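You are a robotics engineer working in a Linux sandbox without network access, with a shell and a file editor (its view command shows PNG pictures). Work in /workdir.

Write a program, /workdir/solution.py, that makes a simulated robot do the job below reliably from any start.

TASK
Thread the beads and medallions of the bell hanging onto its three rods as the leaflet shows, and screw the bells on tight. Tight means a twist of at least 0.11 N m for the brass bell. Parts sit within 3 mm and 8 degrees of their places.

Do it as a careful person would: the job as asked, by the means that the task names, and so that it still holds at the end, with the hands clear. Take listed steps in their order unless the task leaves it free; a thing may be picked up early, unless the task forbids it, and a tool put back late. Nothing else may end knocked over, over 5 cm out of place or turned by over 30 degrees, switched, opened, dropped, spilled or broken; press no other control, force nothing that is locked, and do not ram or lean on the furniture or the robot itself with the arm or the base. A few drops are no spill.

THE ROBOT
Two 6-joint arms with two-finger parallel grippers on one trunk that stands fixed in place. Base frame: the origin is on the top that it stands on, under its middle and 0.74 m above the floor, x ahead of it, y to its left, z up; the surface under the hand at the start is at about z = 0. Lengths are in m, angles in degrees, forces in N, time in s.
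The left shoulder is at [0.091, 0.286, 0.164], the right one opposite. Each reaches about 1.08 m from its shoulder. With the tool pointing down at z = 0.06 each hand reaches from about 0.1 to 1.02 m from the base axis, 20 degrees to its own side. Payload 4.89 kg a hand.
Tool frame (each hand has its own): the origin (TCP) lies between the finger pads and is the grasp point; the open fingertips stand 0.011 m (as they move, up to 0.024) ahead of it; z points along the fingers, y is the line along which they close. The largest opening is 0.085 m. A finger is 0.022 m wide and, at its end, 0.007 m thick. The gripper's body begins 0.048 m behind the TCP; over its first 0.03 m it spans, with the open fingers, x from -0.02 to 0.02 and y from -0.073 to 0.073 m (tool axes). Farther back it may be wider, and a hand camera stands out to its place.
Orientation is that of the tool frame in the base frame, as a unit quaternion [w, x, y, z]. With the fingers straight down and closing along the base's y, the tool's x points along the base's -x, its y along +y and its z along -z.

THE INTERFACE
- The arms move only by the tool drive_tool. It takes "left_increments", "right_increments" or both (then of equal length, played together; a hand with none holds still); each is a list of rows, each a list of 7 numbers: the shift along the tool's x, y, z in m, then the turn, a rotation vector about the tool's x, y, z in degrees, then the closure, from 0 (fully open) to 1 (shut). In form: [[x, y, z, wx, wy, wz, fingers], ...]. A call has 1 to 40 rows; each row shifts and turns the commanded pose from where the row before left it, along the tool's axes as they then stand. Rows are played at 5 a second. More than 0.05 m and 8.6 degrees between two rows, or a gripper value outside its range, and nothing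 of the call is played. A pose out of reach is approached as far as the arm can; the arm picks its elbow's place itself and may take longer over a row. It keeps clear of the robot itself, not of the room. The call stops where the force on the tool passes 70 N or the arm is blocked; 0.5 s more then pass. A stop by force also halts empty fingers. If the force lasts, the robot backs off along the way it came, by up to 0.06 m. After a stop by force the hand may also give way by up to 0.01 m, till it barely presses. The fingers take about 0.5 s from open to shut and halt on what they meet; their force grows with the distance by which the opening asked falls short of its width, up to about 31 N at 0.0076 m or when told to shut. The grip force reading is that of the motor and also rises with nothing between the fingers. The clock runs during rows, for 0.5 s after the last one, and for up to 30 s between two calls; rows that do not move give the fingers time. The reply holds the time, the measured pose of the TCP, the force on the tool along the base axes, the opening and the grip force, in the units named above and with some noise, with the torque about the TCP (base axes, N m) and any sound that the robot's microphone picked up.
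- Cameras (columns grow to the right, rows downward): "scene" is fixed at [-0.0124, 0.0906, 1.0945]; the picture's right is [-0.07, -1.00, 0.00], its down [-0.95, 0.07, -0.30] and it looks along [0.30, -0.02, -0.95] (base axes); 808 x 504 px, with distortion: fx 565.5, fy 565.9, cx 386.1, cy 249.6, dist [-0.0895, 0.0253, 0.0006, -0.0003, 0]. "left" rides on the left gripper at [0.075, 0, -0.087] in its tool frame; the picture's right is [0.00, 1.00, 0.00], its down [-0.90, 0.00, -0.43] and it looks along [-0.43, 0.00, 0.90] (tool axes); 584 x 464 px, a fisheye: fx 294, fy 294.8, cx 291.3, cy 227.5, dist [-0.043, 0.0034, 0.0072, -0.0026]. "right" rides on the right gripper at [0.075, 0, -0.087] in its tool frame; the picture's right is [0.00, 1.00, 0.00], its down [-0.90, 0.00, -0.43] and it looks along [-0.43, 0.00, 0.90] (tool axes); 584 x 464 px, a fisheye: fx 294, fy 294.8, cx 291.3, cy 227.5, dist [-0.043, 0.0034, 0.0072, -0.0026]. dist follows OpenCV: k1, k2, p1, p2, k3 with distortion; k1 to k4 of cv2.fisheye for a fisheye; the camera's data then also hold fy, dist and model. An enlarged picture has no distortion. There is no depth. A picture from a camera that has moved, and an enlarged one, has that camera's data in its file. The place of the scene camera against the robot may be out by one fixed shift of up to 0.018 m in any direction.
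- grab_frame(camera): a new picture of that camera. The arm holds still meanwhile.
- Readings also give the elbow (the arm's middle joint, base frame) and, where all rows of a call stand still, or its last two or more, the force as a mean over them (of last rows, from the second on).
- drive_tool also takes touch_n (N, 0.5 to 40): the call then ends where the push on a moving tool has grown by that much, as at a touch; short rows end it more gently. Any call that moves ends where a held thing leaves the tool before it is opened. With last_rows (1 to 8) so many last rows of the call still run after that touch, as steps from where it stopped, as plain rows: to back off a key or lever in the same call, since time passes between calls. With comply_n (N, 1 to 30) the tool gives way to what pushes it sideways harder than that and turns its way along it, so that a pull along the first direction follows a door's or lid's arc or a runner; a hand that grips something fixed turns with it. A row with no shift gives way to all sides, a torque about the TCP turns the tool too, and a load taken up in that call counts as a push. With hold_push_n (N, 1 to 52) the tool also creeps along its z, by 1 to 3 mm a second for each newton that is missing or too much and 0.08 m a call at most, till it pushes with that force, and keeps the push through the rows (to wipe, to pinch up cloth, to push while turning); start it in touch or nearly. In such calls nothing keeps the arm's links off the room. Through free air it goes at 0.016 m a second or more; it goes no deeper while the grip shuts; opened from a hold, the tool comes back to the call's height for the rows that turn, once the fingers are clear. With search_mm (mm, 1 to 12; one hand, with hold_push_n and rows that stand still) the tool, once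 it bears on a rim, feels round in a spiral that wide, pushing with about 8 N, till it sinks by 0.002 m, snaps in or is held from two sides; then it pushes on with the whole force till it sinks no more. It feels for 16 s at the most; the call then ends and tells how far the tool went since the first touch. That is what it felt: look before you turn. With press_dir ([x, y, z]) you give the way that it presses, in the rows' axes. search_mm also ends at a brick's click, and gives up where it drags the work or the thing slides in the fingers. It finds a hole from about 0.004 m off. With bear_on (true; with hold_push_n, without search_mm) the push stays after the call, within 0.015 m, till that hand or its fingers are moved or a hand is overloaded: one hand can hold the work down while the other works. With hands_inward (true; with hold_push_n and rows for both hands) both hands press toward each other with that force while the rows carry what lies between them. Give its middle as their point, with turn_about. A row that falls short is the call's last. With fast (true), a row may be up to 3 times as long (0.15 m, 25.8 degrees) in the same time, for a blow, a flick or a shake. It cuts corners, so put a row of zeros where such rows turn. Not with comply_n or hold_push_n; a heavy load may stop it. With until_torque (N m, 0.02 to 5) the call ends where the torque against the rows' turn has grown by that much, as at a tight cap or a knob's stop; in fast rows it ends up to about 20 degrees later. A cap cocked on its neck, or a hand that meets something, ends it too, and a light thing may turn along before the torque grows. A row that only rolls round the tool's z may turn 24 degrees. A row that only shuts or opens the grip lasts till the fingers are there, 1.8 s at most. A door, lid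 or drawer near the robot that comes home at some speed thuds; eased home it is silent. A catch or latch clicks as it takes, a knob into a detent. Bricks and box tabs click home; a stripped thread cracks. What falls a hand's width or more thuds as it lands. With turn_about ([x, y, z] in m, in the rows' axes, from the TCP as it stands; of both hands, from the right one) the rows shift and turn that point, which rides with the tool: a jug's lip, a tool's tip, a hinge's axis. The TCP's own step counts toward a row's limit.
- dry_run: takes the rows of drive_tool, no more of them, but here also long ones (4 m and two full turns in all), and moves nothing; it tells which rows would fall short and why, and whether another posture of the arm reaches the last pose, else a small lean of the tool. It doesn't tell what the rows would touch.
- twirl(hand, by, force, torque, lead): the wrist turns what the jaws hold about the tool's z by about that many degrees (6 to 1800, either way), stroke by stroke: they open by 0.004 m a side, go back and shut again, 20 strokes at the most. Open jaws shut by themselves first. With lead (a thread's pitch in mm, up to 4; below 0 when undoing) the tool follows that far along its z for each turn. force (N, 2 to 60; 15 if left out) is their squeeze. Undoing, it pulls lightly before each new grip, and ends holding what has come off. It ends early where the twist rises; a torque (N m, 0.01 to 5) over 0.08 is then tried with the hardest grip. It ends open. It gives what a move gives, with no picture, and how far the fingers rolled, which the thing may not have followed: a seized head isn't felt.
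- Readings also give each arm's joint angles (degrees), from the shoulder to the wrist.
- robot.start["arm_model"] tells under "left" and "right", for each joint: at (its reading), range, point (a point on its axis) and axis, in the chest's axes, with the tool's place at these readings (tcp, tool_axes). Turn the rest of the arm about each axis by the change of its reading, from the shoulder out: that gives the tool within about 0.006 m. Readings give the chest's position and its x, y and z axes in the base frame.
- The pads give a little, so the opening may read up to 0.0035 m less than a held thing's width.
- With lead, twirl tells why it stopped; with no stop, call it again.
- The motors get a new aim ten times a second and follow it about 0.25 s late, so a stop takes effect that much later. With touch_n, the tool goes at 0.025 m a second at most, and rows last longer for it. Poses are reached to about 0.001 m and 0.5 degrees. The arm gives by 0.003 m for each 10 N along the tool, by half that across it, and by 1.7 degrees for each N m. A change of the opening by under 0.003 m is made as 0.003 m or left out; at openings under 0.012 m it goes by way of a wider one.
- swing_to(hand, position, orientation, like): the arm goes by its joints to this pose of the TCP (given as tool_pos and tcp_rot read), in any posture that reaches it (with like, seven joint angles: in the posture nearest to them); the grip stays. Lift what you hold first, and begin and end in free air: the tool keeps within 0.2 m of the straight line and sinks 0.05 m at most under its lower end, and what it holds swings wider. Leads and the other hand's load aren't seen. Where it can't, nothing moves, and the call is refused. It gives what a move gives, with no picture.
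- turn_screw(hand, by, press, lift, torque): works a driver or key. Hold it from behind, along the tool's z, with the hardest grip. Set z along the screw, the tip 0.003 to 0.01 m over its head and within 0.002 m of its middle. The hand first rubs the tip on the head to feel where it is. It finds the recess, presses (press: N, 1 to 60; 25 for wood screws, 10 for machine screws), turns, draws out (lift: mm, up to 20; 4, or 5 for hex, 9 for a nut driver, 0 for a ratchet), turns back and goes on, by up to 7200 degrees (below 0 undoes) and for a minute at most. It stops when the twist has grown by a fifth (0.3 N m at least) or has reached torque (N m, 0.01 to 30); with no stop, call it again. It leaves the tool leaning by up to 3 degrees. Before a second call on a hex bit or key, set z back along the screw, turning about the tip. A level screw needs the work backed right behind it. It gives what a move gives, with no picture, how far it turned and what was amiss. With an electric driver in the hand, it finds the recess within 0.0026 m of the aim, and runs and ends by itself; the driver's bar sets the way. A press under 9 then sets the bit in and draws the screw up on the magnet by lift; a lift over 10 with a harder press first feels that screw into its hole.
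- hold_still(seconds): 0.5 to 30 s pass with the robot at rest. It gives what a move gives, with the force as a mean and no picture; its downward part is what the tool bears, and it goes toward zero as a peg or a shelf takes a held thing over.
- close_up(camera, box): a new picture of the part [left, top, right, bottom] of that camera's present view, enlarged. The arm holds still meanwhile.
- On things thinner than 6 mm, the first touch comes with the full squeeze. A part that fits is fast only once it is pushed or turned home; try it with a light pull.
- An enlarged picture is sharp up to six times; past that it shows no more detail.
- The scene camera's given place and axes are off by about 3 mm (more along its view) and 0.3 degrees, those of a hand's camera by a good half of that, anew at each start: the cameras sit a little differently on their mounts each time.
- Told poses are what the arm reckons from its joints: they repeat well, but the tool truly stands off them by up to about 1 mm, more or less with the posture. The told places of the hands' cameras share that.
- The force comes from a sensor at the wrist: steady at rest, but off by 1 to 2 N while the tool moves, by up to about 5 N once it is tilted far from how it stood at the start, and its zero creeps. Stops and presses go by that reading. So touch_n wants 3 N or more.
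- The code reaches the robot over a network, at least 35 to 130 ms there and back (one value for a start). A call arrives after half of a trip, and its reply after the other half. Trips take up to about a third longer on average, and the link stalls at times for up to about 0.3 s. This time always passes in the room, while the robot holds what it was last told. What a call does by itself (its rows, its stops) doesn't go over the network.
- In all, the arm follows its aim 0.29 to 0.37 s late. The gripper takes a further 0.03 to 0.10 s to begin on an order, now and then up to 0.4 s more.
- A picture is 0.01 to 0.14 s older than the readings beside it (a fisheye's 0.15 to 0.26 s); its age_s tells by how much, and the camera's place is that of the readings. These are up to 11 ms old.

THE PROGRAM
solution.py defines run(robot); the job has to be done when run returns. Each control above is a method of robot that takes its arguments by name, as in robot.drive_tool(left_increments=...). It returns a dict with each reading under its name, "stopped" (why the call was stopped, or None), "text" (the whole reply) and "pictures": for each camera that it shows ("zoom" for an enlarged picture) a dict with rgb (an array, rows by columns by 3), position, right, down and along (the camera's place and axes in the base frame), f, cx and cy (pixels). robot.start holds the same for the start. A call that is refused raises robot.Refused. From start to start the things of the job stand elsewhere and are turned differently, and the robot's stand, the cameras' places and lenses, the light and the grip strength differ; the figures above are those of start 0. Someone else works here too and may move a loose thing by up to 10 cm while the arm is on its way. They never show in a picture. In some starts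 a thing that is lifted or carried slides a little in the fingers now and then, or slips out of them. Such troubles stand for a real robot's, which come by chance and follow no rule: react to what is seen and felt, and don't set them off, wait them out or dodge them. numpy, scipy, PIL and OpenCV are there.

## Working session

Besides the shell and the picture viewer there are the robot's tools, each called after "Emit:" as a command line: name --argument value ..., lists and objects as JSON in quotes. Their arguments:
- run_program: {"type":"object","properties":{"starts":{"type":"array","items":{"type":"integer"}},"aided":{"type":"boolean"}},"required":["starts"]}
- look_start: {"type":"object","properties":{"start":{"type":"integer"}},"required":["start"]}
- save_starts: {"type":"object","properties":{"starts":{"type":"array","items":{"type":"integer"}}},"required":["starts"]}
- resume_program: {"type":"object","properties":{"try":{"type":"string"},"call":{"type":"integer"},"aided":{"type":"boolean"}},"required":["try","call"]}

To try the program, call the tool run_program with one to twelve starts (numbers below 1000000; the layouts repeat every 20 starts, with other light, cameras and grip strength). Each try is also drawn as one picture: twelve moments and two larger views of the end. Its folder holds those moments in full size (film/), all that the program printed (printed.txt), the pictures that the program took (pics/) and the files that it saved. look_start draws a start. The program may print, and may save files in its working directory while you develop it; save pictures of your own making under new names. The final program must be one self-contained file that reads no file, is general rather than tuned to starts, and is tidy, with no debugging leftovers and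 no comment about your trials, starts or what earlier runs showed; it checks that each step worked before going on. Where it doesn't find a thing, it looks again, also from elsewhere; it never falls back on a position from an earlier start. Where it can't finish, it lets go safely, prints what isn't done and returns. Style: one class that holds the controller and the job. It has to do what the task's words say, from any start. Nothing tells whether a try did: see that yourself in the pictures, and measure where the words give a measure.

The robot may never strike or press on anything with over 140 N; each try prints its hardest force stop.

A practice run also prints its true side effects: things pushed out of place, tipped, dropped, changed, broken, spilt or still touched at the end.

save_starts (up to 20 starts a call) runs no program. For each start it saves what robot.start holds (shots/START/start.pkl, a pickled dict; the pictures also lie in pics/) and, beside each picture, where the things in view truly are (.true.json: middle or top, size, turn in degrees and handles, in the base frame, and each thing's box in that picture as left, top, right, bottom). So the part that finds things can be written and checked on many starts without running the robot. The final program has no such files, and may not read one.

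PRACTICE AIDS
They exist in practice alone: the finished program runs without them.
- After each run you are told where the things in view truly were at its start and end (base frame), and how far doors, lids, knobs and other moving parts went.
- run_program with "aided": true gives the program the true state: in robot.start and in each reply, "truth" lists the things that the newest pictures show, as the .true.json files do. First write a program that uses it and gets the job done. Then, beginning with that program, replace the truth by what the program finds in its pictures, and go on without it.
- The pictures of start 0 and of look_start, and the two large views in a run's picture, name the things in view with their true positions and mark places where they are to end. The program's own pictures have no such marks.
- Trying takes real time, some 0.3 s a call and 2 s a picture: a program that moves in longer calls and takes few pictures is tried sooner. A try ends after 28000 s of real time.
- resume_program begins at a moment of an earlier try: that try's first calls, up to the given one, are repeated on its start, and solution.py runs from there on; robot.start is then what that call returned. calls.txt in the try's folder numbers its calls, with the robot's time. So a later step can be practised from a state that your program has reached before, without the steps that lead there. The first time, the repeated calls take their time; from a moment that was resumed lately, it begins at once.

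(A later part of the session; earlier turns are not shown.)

```bash
cd /workdir; sed -n 1,420p w/main.py
```

```text
"""Threads the beads and medallions of a bell hanging onto its three rods and screws the bells on.

Lengths are in m and angles in degrees; the shapes of the parts and the spreads of a fit are in mm.
A part's z axis is its bore; a medallion's y axis stands on its faces.
"""
from itertools import islice, product
from types import SimpleNamespace

import cv2
import numpy as np
from scipy.optimize import least_squares
from scipy.spatial.transform import Rotation

MM = 1e-3
CELL = 0.002             # of the colour maps
UPRIGHT = np.eye(3)
X, Y, UP = UPRIGHT

TRAY_FLOOR = 0.005
TRAY_RIM = 0.014
TRAY_SIZE = np.array([0.21, 0.18])
BAR_TOP = 0.039
BAR_SIZE = np.array([0.220, 0.024])
HOLDER = (((0.253, 0.10), 0.017), ((0.253, 0.05), 0.027), (BAR_SIZE, BAR_TOP))    # size and height of each step
TIP_HEIGHT = 0.135
ROD_SPACING = 0.080
THREAD_PITCH = 0.0007
TIGHT_TWIST = 0.11       # N m
AIMED_TWIST = 0.21
STROKE = 260             # roll of the wrist in one screwing stroke
STANDING = 15            # the greatest tilt of a part that counts as upright

FULL_OPENING = 0.085
FINGERTIPS = 0.0235      # ahead of the TCP when they hold a part
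PADS = 0.017             # where they hold it, ahead of the TCP
PALM = 0.043             # room for a rod behind the TCP
WRIST = 0.30             # behind the TCP
CARRY_HEIGHT = 0.23      # clears the rods
SAFE_HEIGHT = 0.36       # clears the leaflet too
FAR = 0.39               # beyond this x the hand travels at the safe height
WALL = 0.675             # the least x of the wall behind the table
WORKPLACE = np.array([0.47, 0.17, 0])    # bare table, where fallen parts are set upright
WORKPLACE_YAW = 75       # a tool that leans there keeps its wrist off the wall
PARK = {'left': np.array([0.45, 0.48, 0.62]), 'right': np.array([0.45, -0.48, 0.62])}
LOOKOUTS = [np.array([x, y, z]) for x, z in ((0.33, 0.30), (0.55, SAFE_HEIGHT))
            for y in (-0.09, 0.17, -0.35, 0.45, -0.62)]


# ---------------------------------------------------------------- geometry

def turn(vector):
    return Rotation.from_rotvec(vector, degrees=True).as_matrix()


def turn_of(R):
    return Rotation.from_matrix(R).as_rotvec(degrees=True)


def spin(yaw):
    return turn(yaw * UP)


def down(yaw, lean=0):
    """The tool pointing down, turned by yaw, its fingers swung toward the camera's side by lean."""
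    return spin(yaw) @ np.diag([-1.0, 1.0, -1.0]) @ turn(lean * Y)


def bearing(vector):
    return np.degrees(np.arctan2(vector[1], vector[0]))


def yaw_of(R):
    return bearing(R[:, 1]) - 90


def tilt_of(R):
    return np.degrees(np.arccos(np.clip(R[2, 2], -1, 1)))


def wrap(angle, period=360):
    return (angle + period / 2) % period - period / 2


def at_height(p, z):
    return np.array([p[0], p[1], z])


def apart(a, b):
    """Distance as seen from above."""
    return np.linalg.norm((a - b)[..., :2], axis=-1)


# ---------------------------------------------------------------- shapes
# An outline is a function that gives the line segments seen from an eye, in the thing's own axes.

def ring(radius, z):
    angles = np.linspace(0, 2 * np.pi, 41)
    return np.c_[radius * np.cos(angles), radius * np.sin(angles), np.full(41, z)] * MM


def lathed(profile):
    return np.vstack([ring(radius, z)[:-1] for radius, z in profile])


def ring_lines(radius, z, slope, eye):
    """The visible part of a ring on a surface whose normal rises by slope."""
    points = ring(radius, z)
    normals = ring(1 / MM, 0) * np.cos(np.radians(slope)) + UP * np.sin(np.radians(slope))
    sight = eye - points
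    facing = (sight * normals).sum(1) > 0.12 * np.linalg.norm(sight, axis=1)
    return np.stack([points[:-1], points[1:]], 1)[facing[:-1]]


def silhouette(points, eye):
    along = points.mean(0) - eye
    along /= np.linalg.norm(along)
    across = np.cross(along, UPRIGHT[np.argmin(abs(along))])
    rays = points - eye
    flat = np.c_[rays @ across, rays @ np.cross(along, across)] / (rays @ along)[:, None]
    hull = points[cv2.convexHull(np.float32(flat * 1e3), returnPoints=False)[:, 0]]
    return np.stack([hull, np.roll(hull, -1, 0)], 1)


def bore_lines(half, eye):
    return [ring_lines(radius, side * z, side * 90, eye)
            for side in (1, -1) for radius, z in ((3.5, half), (2.5, half - 1))]


def round_outline(eye):
    ball = lathed((10.95 * np.cos(a), 10.85 * np.sin(a)) for a in np.linspace(-1.19, 1.19, 13))
    band = [ring_lines(11, side, 5 * side, eye) for side in (1, -1)]
    return np.vstack([silhouette(ball, eye), *band, *bore_lines(10.05, eye)])


def barrel_outline(eye):
    barrel = lathed([(3.5, -13), (10.45, -11), (11, -5), (11, 5), (10.45, 11), (3.5, 13)])
    bands = [ring_lines(11, z, 0, eye) for z in (-5.9, -4, 4, 5.9)]
    return np.vstack([silhouette(barrel, eye), *bands, ring_lines(10.45, 11, 0, eye), *bore_lines(13, eye)])


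def medallion_outline(eye):
    angles = np.radians(22.5 + 45 * np.arange(9))
    corners = np.c_[np.cos(angles), np.zeros(9), np.sin(angles)] * 23.7 * MM
    a, b, face = corners[:-1], corners[1:], 7.9 * MM * Y
    facing = ((eye - (a + b) / 2) * (a + b)).sum(1) > 0
    rims = [np.stack([a + side * face, b + side * face], 1)[facing | (side * eye[1] > face[1])]
            for side in (1, -1)]
    creases = np.stack([a - face, a + face], 1)[facing | np.roll(facing, 1)]
    return np.vstack([creases, *rims, *bore_lines(21.9, eye)])


def covered(lines, eye, discs):
    """Which lines lie behind one of some discs (radius, z) about the axis."""
    points = lines.mean(1)
    radius, z = np.transpose(discs)[:, :, None] * MM
    share = (z - points[:, 2]) / (eye[2] - points[:, 2])
    return ((share > 1e-4) & (apart(points + share[..., None] * (eye - points), 0) < radius)).any(0)


def bell_outline(eye):
    neck = [(6.1, -18), (6.1, -14.5), (6.1, -11)]
    cup = [(6.1, -11), (10.4, -9.4), (13.6, -5.4), (14.8, -0.5), (14.85, 7), (14.9, 15.3), (14.9, 18)]
    skirt = silhouette(lathed(cup), eye)
    outside = np.vstack([skirt[skirt[:, :, 2].min(1) < 17 * MM], silhouette(lathed(neck), eye),
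                         silhouette(lathed([(15.66, 18)]), eye), ring_lines(2.4, -18, -90, eye)])
    clapper = lathed([(1.5, 15.1), (3.4, 12.9), (3.4, 10.2)])
    inside = np.vstack([ring_lines(10, -7.4, 90, eye), silhouette(clapper, eye), ring_lines(1.5, 15.1, 90, eye)])
    return np.vstack([outside[~covered(outside, eye, np.array(neck + cup) - [0.2, 0])],
                      inside[covered(inside, eye, [(14.4, 18)])], ring_lines(14.44, 18, 90, eye)])


def rod_outline(bare):
    """The outline of a rod's top, with so many mm bare; the origin is its tip."""
    def outline(eye):
        sides = silhouette(lathed([(0.92, 0), (2, -1.6), (2, -bare)]), eye)
        lines = [sides[sides[:, :, 2].max(1) > (0.1 - bare) * MM], ring_lines(0.92, 0, 90, eye)]
        if bare > 10.4:
            lines.append(ring_lines(2, -10.4, 0, eye))
        return np.vstack(lines)
    return outline


# ---------------------------------------------------------------- the kit
# half: half the length of the bore; radius: as seen from above; hold: from the middle up to where it is gripped;
# colour: hue, span of hue and least saturation.

ROUND_BEAD = dict(outline=round_outline, half=0.010, radius=0.011, hold=0, flat=False)
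BARREL_BEAD = dict(outline=barrel_outline, half=0.013, radius=0.012, hold=-0.002, flat=False)
MEDALLION = dict(outline=medallion_outline, half=0.022, radius=0.016, hold=0.005, flat=True)
BRASS_BELL = dict(outline=bell_outline, half=0.018, radius=0.016, hold=0.004, flat=False)
GREEN = SimpleNamespace(name='green bead', colour=(135, 45, 0.25), **ROUND_BEAD)
PINK = SimpleNamespace(name='pink bead', colour=(340, 17, 0.33), **ROUND_BEAD)
YELLOW = SimpleNamespace(name='yellow bead', colour=(53, 15, 0.42), **BARREL_BEAD)
BLUE = SimpleNamespace(name='blue medallion', colour=(222, 30, 0.35), **MEDALLION)
ORANGE = SimpleNamespace(name='orange medallion', colour=(19, 8, 0.56), **MEDALLION)
BELL = SimpleNamespace(name='bell', colour=(37, 15, 0.62), **BRASS_BELL)
KINDS = (GREEN, PINK, YELLOW, BLUE, ORANGE, BELL)
BELL_WIDTH = 0.0305
MEDALLION_WIDTH = 0.016
BAR_COLOUR = (0, 13, 0.33)
WOOD = np.array([1, 0.815, 0.59])

# The leaflet's layers from the bar up, each from the left rod to the right one.
LEAFLET = ((GREEN, YELLOW, GREEN), (BLUE, ORANGE, BLUE), (YELLOW, PINK, YELLOW), (BELL, BELL, BELL))
ROD_NAMES = ('left', 'middle', 'right')


def stack_top(stack):
    return BAR_TOP + sum(2 * kind.half for kind in stack)


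def seat(tip, stack):
    """Where the middle of the stack's last part belongs."""
    return at_height(tip, stack_top(stack) - stack[-1].half)


def surface(part):
    """Points all round a part."""
    lines = np.vstack([part.kind.outline(eye) for eye in UPRIGHT + 0.01])
    return np.unique(lines[:, 0], axis=0) @ part.R.T + part.p


# ---------------------------------------------------------------- pictures

def make_view(picture, mount=np.zeros(6), gain=1.0):
    """A picture with its camera, corrected by the mount's error (mm and degrees, camera axes)."""
    axes = np.array([picture['right'], picture['down'], picture['along']], float)
    return SimpleNamespace(
        picture=picture, rgb=picture['rgb'], gain=gain, edges={},
        eye=np.array(picture['position']) + mount[:3] * MM @ axes, axes=turn(mount[3:]) @ axes,
        f=np.array([picture['f'], picture.get('fy', picture['f'])]), c=np.array([picture['cx'], picture['cy']]),
        fisheye=picture['dist'] if picture.get('model') == 'fisheye' else None)


def project(view, points):
    local = (points - view.eye) @ view.axes.T
    flat = local[..., :2] / np.maximum(local[..., 2:], 1e-3)
    if view.fisheye is not None:
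        radius = np.linalg.norm(flat, axis=-1, keepdims=True) + 1e-12
        angle = np.arctan(radius)
        flat = flat * angle * np.polyval([*view.fisheye[::-1], 1], angle ** 2) / radius
    return flat * view.f + view.c


def along_sight(view, point, z):
    """Where the line of sight through a point meets a height."""
    ray = point - view.eye
    return view.eye + ray * (z - view.eye[2]) / ray[2]


def hsv(rgb):
    return cv2.split(cv2.cvtColor(np.float32(rgb) / 255, cv2.COLOR_RGB2HSV))


def white_balance(rgb):
    """The gains that give the table its wooden colour."""
    hue, saturation, value = hsv(rgb)
    wood = (hue > 15) & (hue < 55) & (saturation > 0.25) & (saturation < 0.65) & (value > 0.3) & (value < 0.97)
    if wood.mean() < 0.03:
        return np.ones(3)
    gain = WOOD / np.median(rgb[wood], 0)
    return gain / gain[1]


def colour_mask(rgb, colour):
    hue, saturation, value = hsv(rgb)
    return np.uint8((abs(wrap(hue - colour[0])) < colour[1]) & (saturation > colour[2]) & (value > 0.08))


def colour_map(view, colour, z):
    """Where a colour lies on a level plane, cell by cell, and the places of these cells."""
    span = np.arange(-0.36, 0.36, CELL)
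    x, y = np.meshgrid(view.eye[0] + span, view.eye[1] + span, indexing='ij')
    places = np.dstack([x, y, np.full_like(x, z)])
    image = cv2.remap(view.rgb, np.float32(project(view, places)), None, cv2.INTER_LINEAR)
    mask = cv2.morphologyEx(colour_mask(image * view.gain, colour), cv2.MORPH_CLOSE, np.ones((3, 3)))
    return np.float32(mask), places


def filled(mask, gap):
    """Joins the specks of colour that stand round a white flower or a gleam, over gaps of so many cells."""
    reach = np.ones((gap, gap))
    groups, _ = cv2.findContours(cv2.dilate(np.uint8(mask), reach), cv2.RETR_EXTERNAL, cv2.CHAIN_APPROX_SIMPLE)
    hulls = np.zeros_like(mask)
    for group in groups:
        cv2.fillConvexPoly(hulls, cv2.convexHull(group), 1)
    return cv2.erode(hulls, reach)


def patch_map(view, kind, z):
    """How much each cell of a level plane is the middle of a patch with a part's colour and size."""
    mask, places = colour_map(view, kind.colour, z)
    mask = filled(mask, 7 if kind.flat else 3)
    inner, outer = (cv2.GaussianBlur(mask, (0, 0), k * kind.radius / CELL) for k in (0.6, 1.8))
    return inner - outer, places


def spots_of(view, kind):
    """Places on the table where such a part may lie, the likeliest first."""
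    strength, places = patch_map(view, kind, TRAY_FLOOR + kind.half)
    peaks = (strength == cv2.dilate(strength, np.ones((13, 13)))) & (strength > 0.1)
    return places[peaks][np.argsort(-strength[peaks])]


def rough_tips(view, stacks):
    """The rods' tips by the red of the bar and the colours of the topmost parts, or None."""
    red, places = colour_map(view, BAR_COLOUR, BAR_TOP)
    tops = [(side, patch_map(view, stack[-1], stack_top(stack) - stack[-1].half)[0])
            for side, stack in zip((1, 0, -1), stacks) if stack]
    cells = np.moveaxis(np.mgrid[-60:61, -60:61], 0, -1) * CELL
    best, tips = 0.45, None
    for yaw in range(0, 180, 2):
        axes = spin(yaw)
        bar = cv2.GaussianBlur(np.float32((abs(cells @ axes[:2, :2]) < BAR_SIZE / 2).all(-1)), (0, 0), 1.5)
        merit = cv2.filter2D(red, -1, bar / bar.sum(), borderType=cv2.BORDER_CONSTANT)
        for side, top in tops:
            merit += 0.4 * np.roll(top, np.rint(-side * ROD_SPACING * axes[:2, 0] / CELL).astype(int), (0, 1))
        if merit.max() > best:
            best = merit.max()
            middle = at_height(places.reshape(-1, 3)[merit.argmax()], TIP_HEIGHT)
            tips = middle + np.outer([1, 0, -1], axes[:, 0]) * ROD_SPACING
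    return tips


def edge_field(view, blur):
    """The picture's edges as vectors at twice their angle, so that their sign doesn't matter."""
    if blur not in view.edges:
        image = np.float32(view.rgb)
        level = cv2.GaussianBlur(image, (0, 0), 2 * blur + 6) + 25
        image = cv2.GaussianBlur(image, (0, 0), blur)
        gx, gy = (cv2.Sobel(image, cv2.CV_32F, *order, scale=blur * 2.5 / 8) / level for order in ((1, 0), (0, 1)))
        view.edges[blur] = np.dstack([(gx * gx - gy * gy).mean(2), (2 * gx * gy).mean(2)])
    return view.edges[blur]


def outline_samples(view, outline, p, R, count=240):
    """Evenly spread points of an outline, and the edge field's direction to expect at each."""
    lines = outline((view.eye - p) @ R)
    ends = project(view, lines @ R.T + p)
    along = ends[:, 1] - ends[:, 0]
    length = np.linalg.norm(along, axis=1) + 1e-9
    total = np.cumsum(length)
    at = (np.arange(count) + 0.5) / count * total[-1]
    i = np.searchsorted(total, at)
    share = ((total[i] - at) / length[i])[:, None]
    angle = 2 * np.arctan2(along[i, 1], along[i, 0])
    return lines[i, 0] * share + lines[i, 1] * (1 - share), -np.c_[np.cos(angle), np.sin(angle)]


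def edge_support(view, blur, pixels, directions):
    """For each set of pixels, from 0 to 1, how well edges run through them."""
    field = cv2.remap(edge_field(view, blur), np.float32(pixels), None, cv2.INTER_LINEAR)
    strength = np.sqrt(np.maximum((field * directions).sum(-1), 0))
    return (strength / (strength + 0.06)).mean(1)


def fit(view, outline, p, R, shifts, turns=(), blurs=(5, 2.5, 1.2)):
    """Lays an outline on the picture's edges, from coarse to fine, and gives its pose and score.

    shifts and turns are the ways in which the pose may differ, each as long as its likely error.
    """
    ways = np.array([[*shift, 0, 0, 0] for shift in shifts] + [[0, 0, 0, *axis] for axis in turns], float)
    count = len(ways)
    rng = np.random.default_rng(0)

    def pose(x):
        change = x @ ways
        return p + change[:3] * MM, turn(change[3:]) @ R

    def pixels(x):
        q, Q = pose(x)
        return project(view, points @ Q.T + q)

    x, spread = np.zeros(count), np.eye(count)
    for blur in blurs:
        points, directions = outline_samples(view, outline, *pose(x))
        start = pixels(x)
        slope = np.array([(pixels(x + 0.01 * way) - start).ravel() * 100 for way in np.eye(count)])
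        if blur != blurs[0]:
            stiffness = slope @ slope.T / len(points) / (1.5 * blur) ** 2 + 2 * np.eye(count)
            spread = np.linalg.cholesky(np.linalg.inv(stiffness)).T
        best = np.zeros(count)
        for size in (750 * count if blur == blurs[0] else 400, 300, 200, 200, 200, 200):
            steps = np.vstack([best, best + rng.standard_normal((size - 1, count)) @ spread])
            merit = edge_support(view, blur, start + (steps @ slope).reshape(size, -1, 2), directions)
            elite = steps[np.argsort(0.004 * ((x + steps) ** 2).sum(1) - merit)[:size // 10]]
            best = elite[0]
            scatter = (elite - best).T @ (elite - best) / len(elite)
            spread = 0.8 * np.linalg.cholesky(scatter + 1e-8 * np.eye(count)).T
        x = x + best
    q, Q = pose(x)
    points, directions = outline_samples(view, outline, q, Q)
    return SimpleNamespace(p=q, R=Q, score=edge_support(view, blurs[-1], pixels(x)[None], directions)[0])


def colour_share(view, kind, points):
    """Which share of the region that some points span has a kind's colour."""
    inside = np.zeros(view.rgb.shape[:2], np.uint8)
    cv2.fillConvexPoly(inside, cv2.convexHull(np.int32(project(view, points))), 1)
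    return (colour_mask(view.rgb * view.gain, kind.colour) & inside).sum() / max(inside.sum(), 1)


def fit_part(view, kind, p, R, shifts, turns=()):
    part = fit(view, kind.outline, p, R, shifts, turns)
    points, _ = outline_samples(view, kind.outline, part.p, part.R)
    part.kind, part.share = kind, colour_share(view, kind, points @ part.R.T + part.p)
    return part


def best_of(fits):
    return max(fits, key=lambda found: found.score, default=None)


def convincing(part, score=0.55, share=0.2):
    return part.score > score and part.share > share


def fit_standing(view, kind, p, shifts, yaws=range(0, 180, 20)):
    """Fits a part whose bore is upright."""
    if not kind.flat:
```

```bash
cd /workdir; sed -n 420,820p w/main.py
```

```text
    if not kind.flat:
        return fit_part(view, kind, p, UPRIGHT, shifts)
    return best_of(fit_part(view, kind, p, spin(yaw), shifts, [7 * UP]) for yaw in yaws)


def refit(view, kind, p, R):
    """Fits a part with all freedom, from a pose that is nearly right."""
    sight = (p - view.eye) / np.linalg.norm(p - view.eye)
    return fit_part(view, kind, p, R, [1.5 * X, 1.5 * Y, 6 * sight], 5 * R.T[:3 if kind.flat else 2])


def orientations(kind, tilt):
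    """Evenly spread ways in which a part may lie with its bore, or a medallion's y axis, at some tilt."""
    count = max(round(28 * np.sin(np.radians(tilt))), 1)
    for yaw in np.arange(count) * 360 / count:
        R = spin(yaw) @ turn(tilt * X)
        yield from [R @ turn(90 * X) @ turn(roll * Y) for roll in (0, 11, 22, 34)] if kind.flat else [R]


def fit_fallen(view, kind, spot):
    """Fits a part in any orientation to what lies near a spot."""
    shifts = np.c_[np.mgrid[-12:13:1.5, -12:13:1.5].reshape(2, -1).T * MM, np.zeros(17 * 17)]
    middles = project(view, spot + shifts)[:, None]
    coloured = np.float32(colour_mask(view.rgb * view.gain, kind.colour))

    def placed(R):
        points, directions = outline_samples(view, kind.outline, spot, R, 100)
        pixels = project(view, points @ R.T + spot) - project(view, spot)
        merit = edge_support(view, 5, middles + pixels, directions)
        merit += 0.3 * cv2.remap(coloured, np.float32(middles + 0.8 * pixels), None, cv2.INTER_NEAREST).mean(1)
        return SimpleNamespace(p=spot + shifts[merit.argmax()], R=R, score=merit.max())

    tilts = range(0, 181 if kind is BELL else 91, 15)
    guesses = [best_of(map(placed, orientations(kind, tilt))) for tilt in tilts]
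    return best_of(refit(view, kind, guess.p, guess.R) for guess in guesses)


def hole_depth(view, p, R):
    """How much darker than its surround the middle of a medallion's top edge is; a little if it faces away."""
    sight = view.eye - p
    if R[:, 2] @ sight < 0.35 * np.linalg.norm(sight):
        return 0.1
    rings = np.float32([project(view, ring(radius, 21.9) @ R.T + p) for radius in (1.5, 5.5)])
    inner, outer = cv2.remap(view.rgb, rings, None, cv2.INTER_LINEAR).mean((1, 2))
    return 1 - inner / outer


def with_bore_up(view, part):
    """The part with its z axis along its bore, and upward where both ends are alike."""
    if part.kind.flat:
        turns = [part.R @ turn(roll * Y) for roll in range(0, 360, 45)]
        facing = [R for R in turns if R[:, 2] @ (view.eye - part.p) > 0]
        part.R = max(facing, key=lambda R: hole_depth(view, part.p, R))
    if part.kind is not BELL and part.R[2, 2] < 0:
        part.R = part.R @ turn(180 * Y)
    return part


def recognise(view, spot, kinds=KINDS):
    """The part that best explains what rests near a spot, or None."""
    kinds = [kind for kind in kinds if colour_share(view, kind, spot + ring(22, 0)) > 0.05]
    parts = [fit_standing(view, kind, along_sight(view, spot, TRAY_FLOOR + kind.half), [6 * X, 6 * Y])
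             for kind in kinds]
    if not any(convincing(part, score=0.72) for part in parts):
        parts += [fit_fallen(view, kind, along_sight(view, spot, 0.016)) for kind in kinds]
    return best_of(filter(convincing, parts))


def sight_tip(view, tip, stack, spread):
    """Fits a rod's tip; where little of the rod is bare, the part under the tip leads the way."""
    level = [spread * X, spread * Y]
    if stack_top(stack) < TIP_HEIGHT - 0.02:
        return fit(view, rod_outline(20), tip, UPRIGHT, level)
    top = fit(view, stack[-1].outline, seat(tip, stack), UPRIGHT, level)
    top.p = at_height(top.p, TIP_HEIGHT)
    if stack[-1] is not BELL:
        top.p = fit(view, rod_outline(4), top.p, UPRIGHT, [0.4 * X, 0.4 * Y], blurs=(2.5, 1.2)).p
    return top


def adjust(sightings, tips):
    """The camera's mount and the tips that best explain sightings (picture, rod, pixel), and the misses."""
    def moved(x):
        return tips + np.c_[x[6:].reshape(3, 2), np.zeros(3)] * MM

    def misses(x):
        for picture, rod, pixel in sightings:
            view = make_view(picture, x[:6])
            ray = np.r_[(pixel - view.c) / view.f, 1] @ view.axes
            yield (along_sight(view, view.eye + ray, TIP_HEIGHT) - moved(x)[rod])[:2] / MM

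    def errors(x):
        spacing = (apart(moved(x)[1:], moved(x)[:-1]) - ROD_SPACING) / MM
        return np.r_[np.ravel(list(misses(x))) / 0.2, x[:3] / 2, x[3:6] / 0.2, spacing / 0.2]

    x = least_squares(errors, np.zeros(12), loss='soft_l1').x
    return x[:6], moved(x), np.linalg.norm(list(misses(x)), axis=1)


# ---------------------------------------------------------------- grips

def lowest_fingertip(R):
    """The height of the fingertips' lowest corner above the TCP."""
    return FINGERTIPS * R[2, 2] - 0.011 * abs(R[2, 0])


def to_be_turned(part):
    return tilt_of(part.R) >= STANDING and apart(part.p, WORKPLACE) < 0.035


def ways_to_grip(part):
    """The tool's yaw, lean, shift and rise at which a part may be taken, and how far the tool then swings it."""
    tilt = tilt_of(part.R)
    square = yaw_of(part.R) if tilt < STANDING else bearing(-part.R[:, 2])
    yield from product(square + np.arange(0, 360, 15), [0, 10, 20, 30, -20, -30], [0, 0.004, -0.004], [0, 0.005], [0])
    if to_be_turned(part):
        swing = min(tilt, 90)
        offsets = [0, 180] if tilt > 75 and part.kind is not BELL else [0, 10, -10]
        yield from product(square + np.array(offsets), [-swing / 3], [0.002], [0], [swing])


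def grips_for(part):
    """The poses in which the fingers can take a part, each with a measure of how awkward it is."""
    points = surface(part)
    for yaw, lean, shift, rise, swing in ways_to_grip(part):
        R = down(yaw, lean)
        p = part.p + R @ (part.kind.hold * part.R[:, 2] @ R * [1, 0, 1] + [shift, 0, -PADS - rise])
        width = np.ptp(points @ R[:, 1])
        posture = max(lean / 8, -lean / 4) + abs(wrap(yaw - 90 * part.kind.flat)) / 90
        yield SimpleNamespace(
            p=at_height(p, max(p[2], points[:, 2].min() + 0.002 - lowest_fingertip(R))), R=R,
            width=width, opening=width + 0.017, resting=down(WORKPLACE_YAW, lean + swing),
            upright=tilt_of(part.R) < STANDING and width < 0.037 and lean >= 0,
            effort=posture + (width / 3 + (abs(shift) + rise) / 2) / MM - 30 * (swing > 0))


def clearance(grip, points, lift=0.0):
    """How far some points are from the hand's fingertips, fingers, knuckles, body and camera, in mm."""
    side = grip.opening / 2
    low = np.array([[-0.011, -side - 0.008, 0], [-0.011, -side - 0.02, -0.03], [-0.02, -0.07, -WRIST],
                    [-0.057, -0.05, -WRIST], [0.02, -0.025, -WRIST]])
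    high = np.c_[[0.011, 0.011, 0.02, 0.057, 0.10], -low[:, 1], [FINGERTIPS, 0, -0.03, -0.08, -0.06]]
    local = ((points - grip.p - lift * UP) @ grip.R)[:, None]
    return np.maximum(low - local, local - high).max(2).min(initial=1) / MM


def tray_around(parts):
    """Points on the pegs and the rim of the tray that some parts fill."""
    pegs = np.array([at_height(part.p, TRAY_FLOOR + 0.005) for part in parts])
    middle = pegs.mean(0)
    axes = spin(bearing(np.linalg.svd(pegs - middle)[2][0]))
    square = np.mgrid[-0.5:0.5:31j, -0.5:0.5:31j].reshape(2, -1).T
    edge = square[abs(square).max(1) > 0.499]
    rim = np.vstack([edge * TRAY_SIZE, edge * (TRAY_SIZE - 0.01)]) @ axes[:, :2].T + at_height(middle, TRAY_RIM)
    return np.vstack([pegs, rim])


def wall_behind(p):
    """Points on the nearest place that the wall may have, given that a part lies at p."""
    y, z = np.mgrid[-0.2:0.2:0.015, 0:0.45:0.015].reshape(2, -1)
    return np.c_[np.full_like(y, max(WALL, p[0] + 0.014)), p[1] + y, z]


def leaflet_behind(p):
    """Points on the nearest slope that the leaflet may have, given that a part lies at p."""
    y, z = np.mgrid[-0.66:-0.06:0.02, 0:0.27:0.02].reshape(2, -1)
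    return np.c_[max(0.42, p[0] + 0.015) + 0.36 * z, y, z]


# ---------------------------------------------------------------- the robot

def tool_pose(reading, hand):
    w, x, y, z = reading[f'{hand}_tcp_rot']
    return np.array(reading[f'{hand}_tool_pos']), Rotation.from_quat([x, y, z, w]).as_matrix()


def describe_arm(start, hand):
    """Where an arm stands, and its camera in tool axes."""
    p, R = tool_pose(start, hand)
    lens = make_view(start['pictures'][hand])
    lens.eye, lens.axes = (lens.eye - p) @ R, lens.axes @ R
    base = np.array(start['arm_model'][hand]['point'][0])
    return SimpleNamespace(lens=lens, base=base, mount=np.zeros(6), gain=None)


class BellHanging:
    """Builds the hanging with one hand at a time, while the other is parked."""

    def __init__(self, robot):
        self.robot = robot
        self.reading = robot.start
        self.arms = {hand: describe_arm(robot.start, hand) for hand in PARK}
        self.hand = 'left'
        self.aim = self.pose()
        self.closure = 0.0
        self.at_rest = True
        self.held = None                 # the part in the fingers, with its pose in tool axes
        self.loose = []                  # the parts seen lying about
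        self.misses = []                 # place and yaw of each grip that failed for the part now wanted
        self.trays = []
        self.tips = None
        self.stacks = [[], [], []]
        self.tight = set()

    # ------------------------------------------------------------ moving

    @property
    def arm(self):
        return self.arms[self.hand]

    def sense(self, name):
        return self.reading[f'{self.hand}_{name}']

    def pose(self):
        return tool_pose(self.reading, self.hand)

    def drive(self, rows, **options):
        """Plays rows and tells whether they ran to their end."""
        self.at_rest = False
        rows = np.array(rows, float).tolist()
        for first in range(0, len(rows), 40):
            self.reading = self.robot.drive_tool(**{f'{self.hand}_increments': rows[first:first + 40]}, **options)
            if self.reading['stopped']:
                self.aim = self.pose()
                return False
        return True

    def rest(self, seconds=0.5):
        self.reading = self.robot.hold_still(seconds=seconds)
        self.at_rest = True

    def easy_yaw(self, p):
        """The yaw at which the wrist stands in the middle of its range."""
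        return bearing(p - self.arm.base) + 20 * np.sign(self.arm.base[1])

    def rows(self, start, end, step, angle=8.0):
        """Rows along a straight line that turn the way round which the wrist allows."""
        yaw0, yaw1 = (self.easy_yaw(p) + wrap(yaw_of(R) - self.easy_yaw(p)) for p, R in (start, end))
        level = spin(-yaw0) @ start[1]
        tilt = turn_of(spin(-yaw1) @ end[1] @ level.T)
        shift = end[0] - start[0]
        count = int(max(np.linalg.norm(shift) / step, (abs(yaw1 - yaw0) + np.linalg.norm(tilt)) / angle)) + 1
        frames = [spin(yaw0 + t * (yaw1 - yaw0)) @ turn(t * tilt) @ level for t in np.linspace(0, 1, count + 1)]
        return [[*(shift / count @ a), *turn_of(a.T @ b), self.closure] for a, b in zip(frames, frames[1:])]

    def move(self, p, R=None, step=0.04, **options):
        """Goes straight to a pose and tells whether the tool got there."""
        R = self.aim[1] if R is None else R
        ran = self.drive(self.rows(self.aim, (p, R), step), **options)
        q, Q = self.pose()
        miss = turn_of(Q @ R.T)
        arrived = ran and np.linalg.norm(q - p) < 0.003 and np.linalg.norm(miss) < 3
        self.aim = (p + 0.4 * (q - p), turn(0.4 * miss) @ R) if arrived else (q, Q)
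        return arrived

    def route(self, p, R):
        """The poses by which to go up, across and down to a pose."""
        here, facing = self.aim
        if apart(p, here) < 0.015 and np.linalg.norm(turn_of(R @ facing.T)) < 10:
            return [(p, R)]
        height = CARRY_HEIGHT if max(here[0], p[0]) < FAR else SAFE_HEIGHT
        rise = [(at_height(here, height), facing)] if here[2] < height - 0.003 else []
        cross = [(at_height(p, height), R)] if p[2] < height - 0.003 else []
        return rise + cross + [(p, R)]

    def travel(self, p, R):
        """Goes to a pose clear of the things on the table and tells whether the tool got there."""
        for pose in self.route(p, R):
            arrived = self.move(*pose)
            if self.reading['stopped']:
                return False
        return arrived or self.move(p, R)

    def reaches(self, p, R):
        poses = [self.aim, *self.route(p, R)]
        rows = [row for leg in zip(poses, poses[1:]) for row in self.rows(*leg, step=1, angle=45)]
        reply = self.robot.dry_run(**{f'{self.hand}_increments': np.array(rows).tolist()})
        return 'short' not in reply['text']

    def roll(self, angle, lead=0.0, **options):
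        """Turns the tool clockwise about its own axis, following a thread, and tells whether it ran freely."""
        count = int(abs(angle) / 20.5) + 1
        free = self.drive([[0, 0, lead * angle / 360 / count, 0, 0, angle / count, self.closure]] * count, **options)
        self.aim = self.pose()
        return free

    def swivel(self, angle, pivot):
        """Turns the tool clockwise about the vertical through a point that is given in tool axes."""
        count = int(abs(angle) / 8.1) + 1
        twist = -angle / count * UP @ self.pose()[1]
        self.drive([[0, 0, 0, *twist, self.closure]] * count, turn_about=pivot.tolist())
        self.aim = self.pose()

    def set_opening(self, gap):
        """Sets the fingers' opening for the rows to come."""
        self.closure = 1 - gap / FULL_OPENING

    def release(self, gap):
        self.set_opening(gap)
        self.drive([[0, 0, 0, 0, 0, 0, self.closure]] * 2)
        self.held = None

    def grip(self, width):
        """Shuts the fingers gently and tells whether they hold something that wide."""
        self.closure = 1.0
        closures = [1 - (width + margin) / FULL_OPENING for margin in (0.008, 0.004, 0, -0.004)]
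        self.drive([[0, 0, 0, 0, 0, 0, closure] for closure in (*closures, 1)])
        return abs(self.sense('finger_gap') - width) < 0.004

    def holding(self):
        return self.held is not None and self.sense('finger_gap') > 0.008

    def park(self):
        if not self.travel(PARK[self.hand], down(0)):
            raise RuntimeError(f'the {self.hand} hand does not get out of the way')

    def use(self, hand):
        if hand != self.hand:
            self.park()
            self.hand, self.closure = hand, 0.0
            self.aim = self.pose()

    @staticmethod
    def hand_for(p):
        return 'left' if p[1] > -0.08 else 'right'

    # ------------------------------------------------------------ looking

    def look(self):
        if not self.at_rest:
            self.rest()
        picture = self.robot.grab_frame(camera=self.hand)['pictures'][self.hand]
        if self.arm.gain is None:
            self.arm.gain = white_balance(picture['rgb'])
        return make_view(picture, self.arm.mount, self.arm.gain)

    def zoom(self, point, radius):
        """An enlarged view of what lies within radius of a point."""
        if self.arm.gain is None:
            self.look()
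        if not self.at_rest:
            self.rest()
        p, R = self.pose()
        lens, local = self.arm.lens, (point - p) @ R
        half = int(np.clip(lens.f[0] * radius / np.linalg.norm(local - lens.eye), 49, 150))
        middle = np.clip(project(lens, local), half, np.array(lens.rgb.shape[1::-1]) - half).astype(int)
        reply = self.robot.close_up(camera=self.hand, box=np.r_[middle - half, middle + half].tolist())
        return make_view(reply['pictures']['zoom'], self.arm.mount, self.arm.gain)

    def look_from(self, place):
        if not self.held:
            self.use(self.hand_for(place))
            self.set_opening(FULL_OPENING)
        self.travel(place, down(0))
        return self.look()

    @staticmethod
    def lookouts_near(point):
        above = np.r_[np.clip(point[:2], [0.33, -0.62], [0.55, 0.62]), 0.30 if point[0] < FAR else SAFE_HEIGHT]
        return [above, *sorted(LOOKOUTS, key=lambda place: apart(place, point))]

    def find_rods(self):
        """Measures the rods with the hand in use, after a search if they are not where they were."""
        hand = self.hand
        if self.tips is not None and self.measure_rods(self.tips):
            return
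        for place in LOOKOUTS if self.tips is None else self.lookouts_near(self.tips[1]):
            tips = rough_tips(self.look_from(place), self.stacks)
            if tips is not None and apart(tips[1], place) > 0.1:
                tips = rough_tips(self.look_from(self.lookouts_near(tips[1])[0]), self.stacks)
            if tips is not None:
                self.use(hand)
                if self.measure_rods(tips):
                    return
        raise RuntimeError('the bar with its rods is not found')

    def measure_rods(self, tips):
        """Sights the tips from three sides, which also shows how the hand's camera sits on its mount."""
        shots = []
        for yaw in (0, 50, -50):
            self.travel(at_height(tips[1], CARRY_HEIGHT if self.held or self.tight else 0.205), down(yaw))
            shots += [(self.zoom(tip - 0.01 * UP, 0.025).picture, rod) for rod, tip in enumerate(tips)]
        mount = self.arm.mount
        for spread in (4, 1):
            sightings = []
            for picture, rod in shots:
                view = make_view(picture, mount)
                tip = sight_tip(view, tips[rod], self.stacks[rod], spread)
                if tip.score > 0.5:
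                    sightings.append((picture, rod, project(view, tip.p)))
            if len(sightings) < 6:
                return False
            mount, tips, misses = adjust(sightings, tips)
        if np.median(misses) > 0.5:
            return False
        self.arm.mount, self.tips = mount, tips
        return True

    def bar_yaw(self):
        return bearing(self.tips[0] - self.tips[2])
```

```bash
cd /workdir; sed -n 820,1189p w/main.py
```

```text
    def threaded(self):
        """The parts on the rods."""
        return [SimpleNamespace(kind=kind, p=seat(tip, stack[:n + 1]), R=spin(self.bar_yaw()))
                for tip, stack in zip(self.tips, self.stacks) for n, kind in enumerate(stack)]

    def is_news(self, view, p):
        """Whether what a view shows at p is neither a known part nor a place that was tried often in vain."""
        known = [part.p for part in self.threaded() + self.loose]
        known += [place for place, _ in self.misses if len(self.missed_yaws(place)) >= 4]
        return all(apart(along_sight(view, place, p[2]), p) > 0.016 for place in known)

    def missed_yaws(self, p):
        return [yaw for place, yaw in self.misses if apart(place, p) < 0.01]

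    def survey(self, place, kinds):
        """Notes the loose parts of these kinds that can be seen from a place."""
        view = self.look_from(place)
        far = []
        for kind in kinds:
            wanted = sum(layer.count(kind) for layer in LEAFLET) - sum(stack.count(kind) for stack in self.stacks)
            for spot in spots_of(view, kind)[:wanted + 5]:
                if sum(part.kind is kind for part in self.loose) < wanted and self.is_news(view, spot):
                    close = self.zoom(spot, 0.045)
                    part = recognise(close, spot)
                    if part and self.is_news(view, part.p):
                        (self.loose if part.p[0] < FAR else far).append(with_bore_up(close, part))
        for part in far:
            if self.is_news(view, part.p) and self.is_solid(part):
                self.loose.append(part)

    def is_solid(self, part):
        """Whether a part keeps its place when seen from two sides, as a drawing on the leaflet does not."""
        for yaw in (50, -50):
            self.travel(self.lookouts_near(part.p)[0], down(yaw))
            seen = recognise(self.zoom(part.p, 0.045), part.p, [part.kind])
            if not seen or apart(seen.p, part.p) > 0.012:
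                return False
        return True

    def find(self, kind, near):
        """A loose part of this kind; if none is known, the table is searched outward from near, then all anew."""
        for kinds in ([kind], KINDS):
            for place in (None, *self.lookouts_near(near)):
                if place is not None:
                    self.survey(place, kinds)
                parts = [part for part in self.loose if part.kind is kind]
                if parts:
                    part = min(parts, key=lambda part: apart(part.p, near))
                    self.loose = [other for other in self.loose if other is not part]
                    return part
            self.loose, self.misses = [], []
        raise RuntimeError(f'no {kind.name} is found')

    def on_rod(self, rod, stack, slack=0.006):
        """The stack's last part as it sits on the rod, or None if it is not seen in its place."""
        tip, place = self.tips[rod], seat(self.tips[rod], stack)
        score = 0.45 if len(stack) < len(self.stacks[rod]) else 0.55
        for facing in self.bar_yaw() - 90 + np.array([0, 35]):
            self.travel(at_height(tip - 0.04 * spin(facing) @ X, CARRY_HEIGHT), down(facing))
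            view = self.zoom(at_height(tip, 0.1), 0.075)
            part = fit_standing(view, stack[-1], place, [0.7 * X, 0.7 * Y, 2 * UP])
            if convincing(part, score, share=0.1) and np.linalg.norm(part.p - place) < slack:
                return part
        return None

    # ------------------------------------------------------------ picking

    def obstacles_near(self, p):
        """Points on the holder, the rods, the trays, the wall and the known parts around a part at p."""
        grid = np.mgrid[-0.5:0.5:21j, -0.5:0.5:9j].reshape(2, -1).T
        axes = spin(self.bar_yaw())
        holder = [grid * size @ axes[:, :2].T + at_height(self.tips[1], z) for size, z in HOLDER]
        rods = [np.linspace(at_height(tip, BAR_TOP), tip, 12) for tip in self.tips]
        parts = [surface(part)[::2] for part in self.threaded() + self.loose]
        points = np.vstack([*holder, *rods, *parts, *self.trays, wall_behind(p)])
        return points[(apart(points, p) > 0.008) & (apart(points, p) < 0.22)]

    def plan_grip(self, part):
        """The handiest grip on a part that the arm reaches without hitting anything, or None."""
        obstacles, leaflet, missed = self.obstacles_near(part.p), leaflet_behind(part.p), self.missed_yaws(part.p)

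        def cost(grip):
            repeats = sum(abs(wrap(yaw - yaw_of(grip.R), 180)) < 25 for yaw in missed)
            crowding = max(5 + 3 * len(missed) - clearance(grip, obstacles), 0)
            return grip.effort + 4 * repeats + crowding + max(-clearance(grip, leaflet), 0) / 4

        grips = [grip for grip in grips_for(part) if apart(grip.p - WRIST * grip.R[:, 2], self.arm.base) > 0.24]
        free = (grip for grip in sorted(grips, key=cost)
                if all(clearance(grip, obstacles, lift) > 4 for lift in (0.035, 0.07, 0.11)))
        return next((grip for grip in islice(free, 40) if self.reaches(grip.p, grip.R)), None)

    def look_closely(self, part):
        """Hovers over a part and gives it as seen from there, or None if it is gone or out of reach."""
        for _ in range(4):
            grip = self.plan_grip(part)
            if grip is None:
                return None
            self.set_opening(grip.opening)
            self.travel(grip.p + 0.07 * UP, grip.R)
            view = self.zoom(part.p, 0.04)
            guesses = filter(None, (part, recognise(view, part.p, [part.kind])))
            seen = best_of(refit(view, part.kind, guess.p, guess.R) for guess in guesses)
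            if not convincing(seen):
                return None
            seen = with_bore_up(view, seen)
            same_bore = abs(seen.R[:, 2] @ part.R[:, 2]) > 0.94
            if apart(seen.p, part.p) < 0.006 and (same_bore or not to_be_turned(seen)):
                return seen
            part = seen
        return None

    def straddle(self, part, grip):
        """Lowers the open fingers onto a part and tells whether they got past its middle."""
        self.set_opening(grip.opening)
        if not self.travel(grip.p + 0.035 * UP, grip.R):
            return False
        arrived = self.move(grip.p, step=0.005, touch_n=8)
        p, R = self.pose()
        return arrived or (part.p - p) @ R[:, 2] < FINGERTIPS - 0.001

    def pick(self, part):
        """Lifts a loose part and tells whether it is in the fingers."""
        self.use(self.hand_for(part.p))
        seen = self.look_closely(part)
        grip = seen and self.plan_grip(seen)
        if grip:
            if self.straddle(seen, grip):
                self.grip(grip.width)
                p, R = self.pose()
                self.held = SimpleNamespace(kind=part.kind, grip=grip, p=(seen.p - p) @ R * [1, 0, 1],
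                                            R=R.T @ (spin(yaw_of(R)) if grip.upright else seen.R))
                if self.sense('finger_gap') > grip.width + 0.0015:
                    self.release(grip.opening)
            self.rise()
        if not self.holding():
            self.misses.append(((seen or part).p, yaw_of(self.aim[1])))
        return self.holding()

    def rise(self):
        self.move(at_height(self.aim[0], max(self.aim[0][2], CARRY_HEIGHT)))

    def held_at(self, p, R):
        """The held part as it lies when the tool is in a pose."""
        return SimpleNamespace(kind=self.held.kind, p=p + R @ self.held.p, R=R @ self.held.R)

    def set_down(self):
        """Lays the held part on the workplace as planned with its grip, or else back where it was taken."""
        grip = self.held.grip
        part = self.held_at(np.zeros(3), grip.resting)
        lowest = min(surface(part)[:, 2].min(), lowest_fingertip(grip.resting))
        for p, R in ((WORKPLACE - at_height(part.p, lowest), grip.resting), (grip.p, grip.R)):
            if self.holding() and self.travel(p + 0.03 * UP, R):
                self.move(p, step=0.003, touch_n=6)
                self.loose.append(self.held_at(*self.pose()))
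                break
        self.release(grip.opening)

    def start_over(self, kind):
        """Frees the hand and gives the place near which to look for the part that it had."""
        self.loose = [part for part in self.loose if part.kind is not kind]
        if self.holding():
            self.set_down()
        self.held = None
        self.rise()
        self.rest(2)
        return self.aim[0]

    def fetch(self, kind, near):
        """Gets a part of this kind upright into the fingers; a fallen one goes by way of the workplace."""
        for _ in range(14):
            if self.pick(self.find(kind, near)) and self.held.grip.upright:
                return
            near = self.start_over(kind)
        raise RuntimeError(f'no {kind.name} can be picked up')

    # ------------------------------------------------------------ threading

    def carrying_pose(self, foot, yaw):
        """The tool's pose that sets the held part upright with its bore's lower end at foot."""
        R = spin(yaw) @ self.held.R.T
        return foot + self.held.kind.half * UP - R @ self.held.p, R

    def threading_yaws(self, rod):
        """The yaws at which the held part can go onto a rod, the handiest first."""
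        if self.held.kind.flat:
            now = yaw_of(self.aim[1] @ self.held.R)
            yaws = sorted(self.bar_yaw() + np.array([0, 180]), key=lambda yaw: abs(wrap(yaw - now)))
        else:
            yaws = self.bar_yaw() - 90 + np.array([0, 25, -25])
        return [yaw for yaw in yaws if self.reaches(*self.carrying_pose(self.tips[rod] - 0.02 * UP, yaw))]

    def measure_held(self):
        """Measures how the part now sits in the fingers and tells whether that worked."""
        self.rest()
        p, R = self.pose()
        guess = self.held_at(p, R)
        part = fit(self.zoom(guess.p, 0.03), guess.kind.outline, guess.p, guess.R,
                   [1.5 * R[:, 0], 0.4 * R[:, 1], 4 * UP], [6 * R[:, 1], 5 * np.cross(R[:, 1], UP)])
        if part.score > 0.55:
            self.held.p, self.held.R = (part.p - p) @ R, R.T @ part.R
        return part.score > 0.55

    def hover(self, rod, yaw):
        """Holds the part above and beside the tip, measures both, and tells whether both were seen."""
        p, R = self.carrying_pose(self.tips[rod] + 0.045 * UP, yaw)
        aside = 0.05 * R[:, 1] * np.sign(R[:, 1] @ (p - self.arm.base)) - 0.015 * at_height(R[:, 0], 0)
        if not (self.travel(p + aside, R) and self.holding() and self.measure_held()):
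            return False
        tip = sight_tip(self.zoom(self.tips[rod] - 0.008 * UP, 0.025), self.tips[rod], self.stacks[rod], 1.5)
        if tip.score < 0.5 or apart(tip.p, self.tips[rod]) > 0.004:
            self.find_rods()
            return False
        self.tips[rod] = tip.p
        return True

    def lower_onto(self, rod, yaw):
        """Lowers the held part over the tip and tells whether the rod went in."""
        kind, tip = self.held.kind, self.tips[rod]
        for height in (0.045, 0.012):
            if not self.move(*self.carrying_pose(tip + height * UP, yaw)):
                return False
        p, R = self.carrying_pose(at_height(tip, stack_top(self.stacks[rod]) - 0.001), yaw)
        self.move(at_height(p, max(p[2], TIP_HEIGHT - PALM)), R, step=0.005, touch_n=6 if kind is BELL else 12)
        foot = self.held_at(*self.pose()).p[2] - kind.half
        if foot < TIP_HEIGHT - (0.0012 if kind is BELL else 0.004):
            return True
        self.move(self.aim[0] + 0.02 * UP)
        return False

    def thread(self, rod):
        """Puts the held part onto a rod and tells whether it was let go there; a bell gets its first turn."""
        for yaw in np.repeat(self.threading_yaws(rod), 2)[:4]:
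            if self.holding() and self.hover(rod, yaw) and self.lower_onto(rod, yaw):
                if self.held.kind is BELL:
                    self.swivel(96, self.held.p)
                self.release(self.held.grip.opening)
                return True
        return False

    def add(self, kind, rod):
        """Brings a part of this kind onto a rod and makes sure that it sits there."""
        stack, near = self.stacks[rod] + [kind], self.tips[rod]
        self.misses = []
        for _ in range(6):
            self.fetch(kind, near)
            if not self.thread(rod):
                near = self.start_over(kind)
            if self.on_rod(rod, stack):
                self.stacks[rod] = stack
                return
        raise RuntimeError(f'the {kind.name} does not get onto the {ROD_NAMES[rod]} rod')

    def medallion_skew(self, rod):
        """By how much a rod's medallion is turned out of line with the bar, or None if it is not seen."""
        part = self.on_rod(rod, self.stacks[rod][:2])
        return part and wrap(yaw_of(part.R) - self.bar_yaw(), 180)

    def align_medallion(self, rod):
        """Turns a medallion in line with the bar by its right end, on which side no bell is in the way yet."""
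        pivot = np.array([-0.023, 0, 0])
        for _ in range(4):
            skew = self.medallion_skew(rod)
            if skew is None or abs(skew) < 4:
                return
            self.use('right')
            R = down(self.bar_yaw() + skew)
            p = seat(self.tips[rod], self.stacks[rod][:2]) + PADS * UP - R @ pivot
            self.set_opening(MEDALLION_WIDTH + 0.017)
            if (self.travel(p + 0.06 * UP, R) and self.move(p, step=0.005, touch_n=8)
                    and self.grip(MEDALLION_WIDTH)):
                self.swivel(skew, pivot)
            self.release(MEDALLION_WIDTH + 0.017)

    # ------------------------------------------------------------ screwing

    def wind_back(self, yaw):
        """Lets go of the bell and rolls back to a yaw."""
        self.release(BELL_WIDTH + 0.012)
        self.roll(30 - (yaw - yaw_of(self.aim[1]) + 30) % 360)

    def tighten(self):
        """Turns on in small steps while the twist rises, and tells whether it reached its mark."""
        self.rest()
        idle = self.sense('torque')[2]
        twists = [0, 0]
        if self.grip(BELL_WIDTH):
            while min(twists[-2:]) < AIMED_TWIST and len(twists) < (16 if max(twists) > 0.08 else 6):
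                self.roll(8 if twists[-1] < AIMED_TWIST else 3)
                twists.append(self.sense('torque')[2] - idle)
        self.release(BELL_WIDTH + 0.012)
        return sorted(twists)[-2] > TIGHT_TWIST + 0.04

    def run_down(self, rod):
        """Screws a bell down stroke by stroke and tells whether it ended tight."""
        p = seat(self.tips[rod], self.stacks[rod]) + (BELL.hold + PADS + 0.002) * UP
        start = self.easy_yaw(p) + STROKE / 2
        self.set_opening(BELL_WIDTH + 0.015)
        self.travel(at_height(p, CARRY_HEIGHT), down(start))
        if not (self.move(p + 0.03 * UP) and self.move(p, step=0.005, touch_n=8)):
            return False
        for _ in range(12):
            if not self.grip(BELL_WIDTH):
                break
            if not self.roll(STROKE, THREAD_PITCH, until_torque=0.07):
                self.wind_back(start)
                if self.tighten():
                    return True
            self.wind_back(start)
        self.release(BELL_WIDTH + 0.015)
        return False

    def screw_on(self, rod):
        """Makes a rod's bell tight and makes sure that it has come down to its place."""
        for _ in range(3):
            if self.run_down(rod) and self.on_rod(rod, self.stacks[rod], slack=0.003):
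                self.tight.add(rod)
                return
            self.find_rods()

    # ------------------------------------------------------------ the job

    def prepare(self):
        """Finds the rods with each hand's camera and takes stock of the parts on that hand's side."""
        for hand, side in (('right', -1), ('left', 1)):
            self.use(hand)
            self.find_rods()
            self.survey(np.array([0.33, self.tips[1][1] + 0.27 * side, 0.30]), KINDS)
            parts = [part for part in self.loose if side * (part.p[1] - self.tips[1][1]) > 0]
            if len(parts) == 6:
                self.trays.append(tray_around(parts))

    def build(self):
        self.prepare()
        for layer in LEAFLET[:-1]:
            for rod, kind in enumerate(layer):
                self.add(kind, rod)
        for rod in range(3):
            self.align_medallion(rod)
            self.add(BELL, rod)
            self.screw_on(rod)
        for rod, name in enumerate(ROD_NAMES):
            skew = self.medallion_skew(rod)
            if skew is None or abs(skew) > 8:
                print(f'Not done: the medallion on the {name} rod is not seen in line with the bar.')

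    def withdraw(self):
        """Sets down what is still held and takes the hand away."""
        if self.holding():
            self.set_down()
        self.travel(PARK[self.hand], down(0))

    def report(self):
        for rod, name in enumerate(ROD_NAMES):
            for layer in LEAFLET[len(self.stacks[rod]):]:
                print(f'Not done: the {layer[rod].name} is not on the {name} rod.')
            if rod not in self.tight:
                print(f'Not done: no bell is tight on the {name} rod.')

    def run(self):
        try:
            self.build()
        except (RuntimeError, self.robot.Refused) as trouble:
            print(f'Stopped: {trouble}.')
        self.withdraw()
        self.report()


def run(robot):
    BellHanging(robot).run()
```

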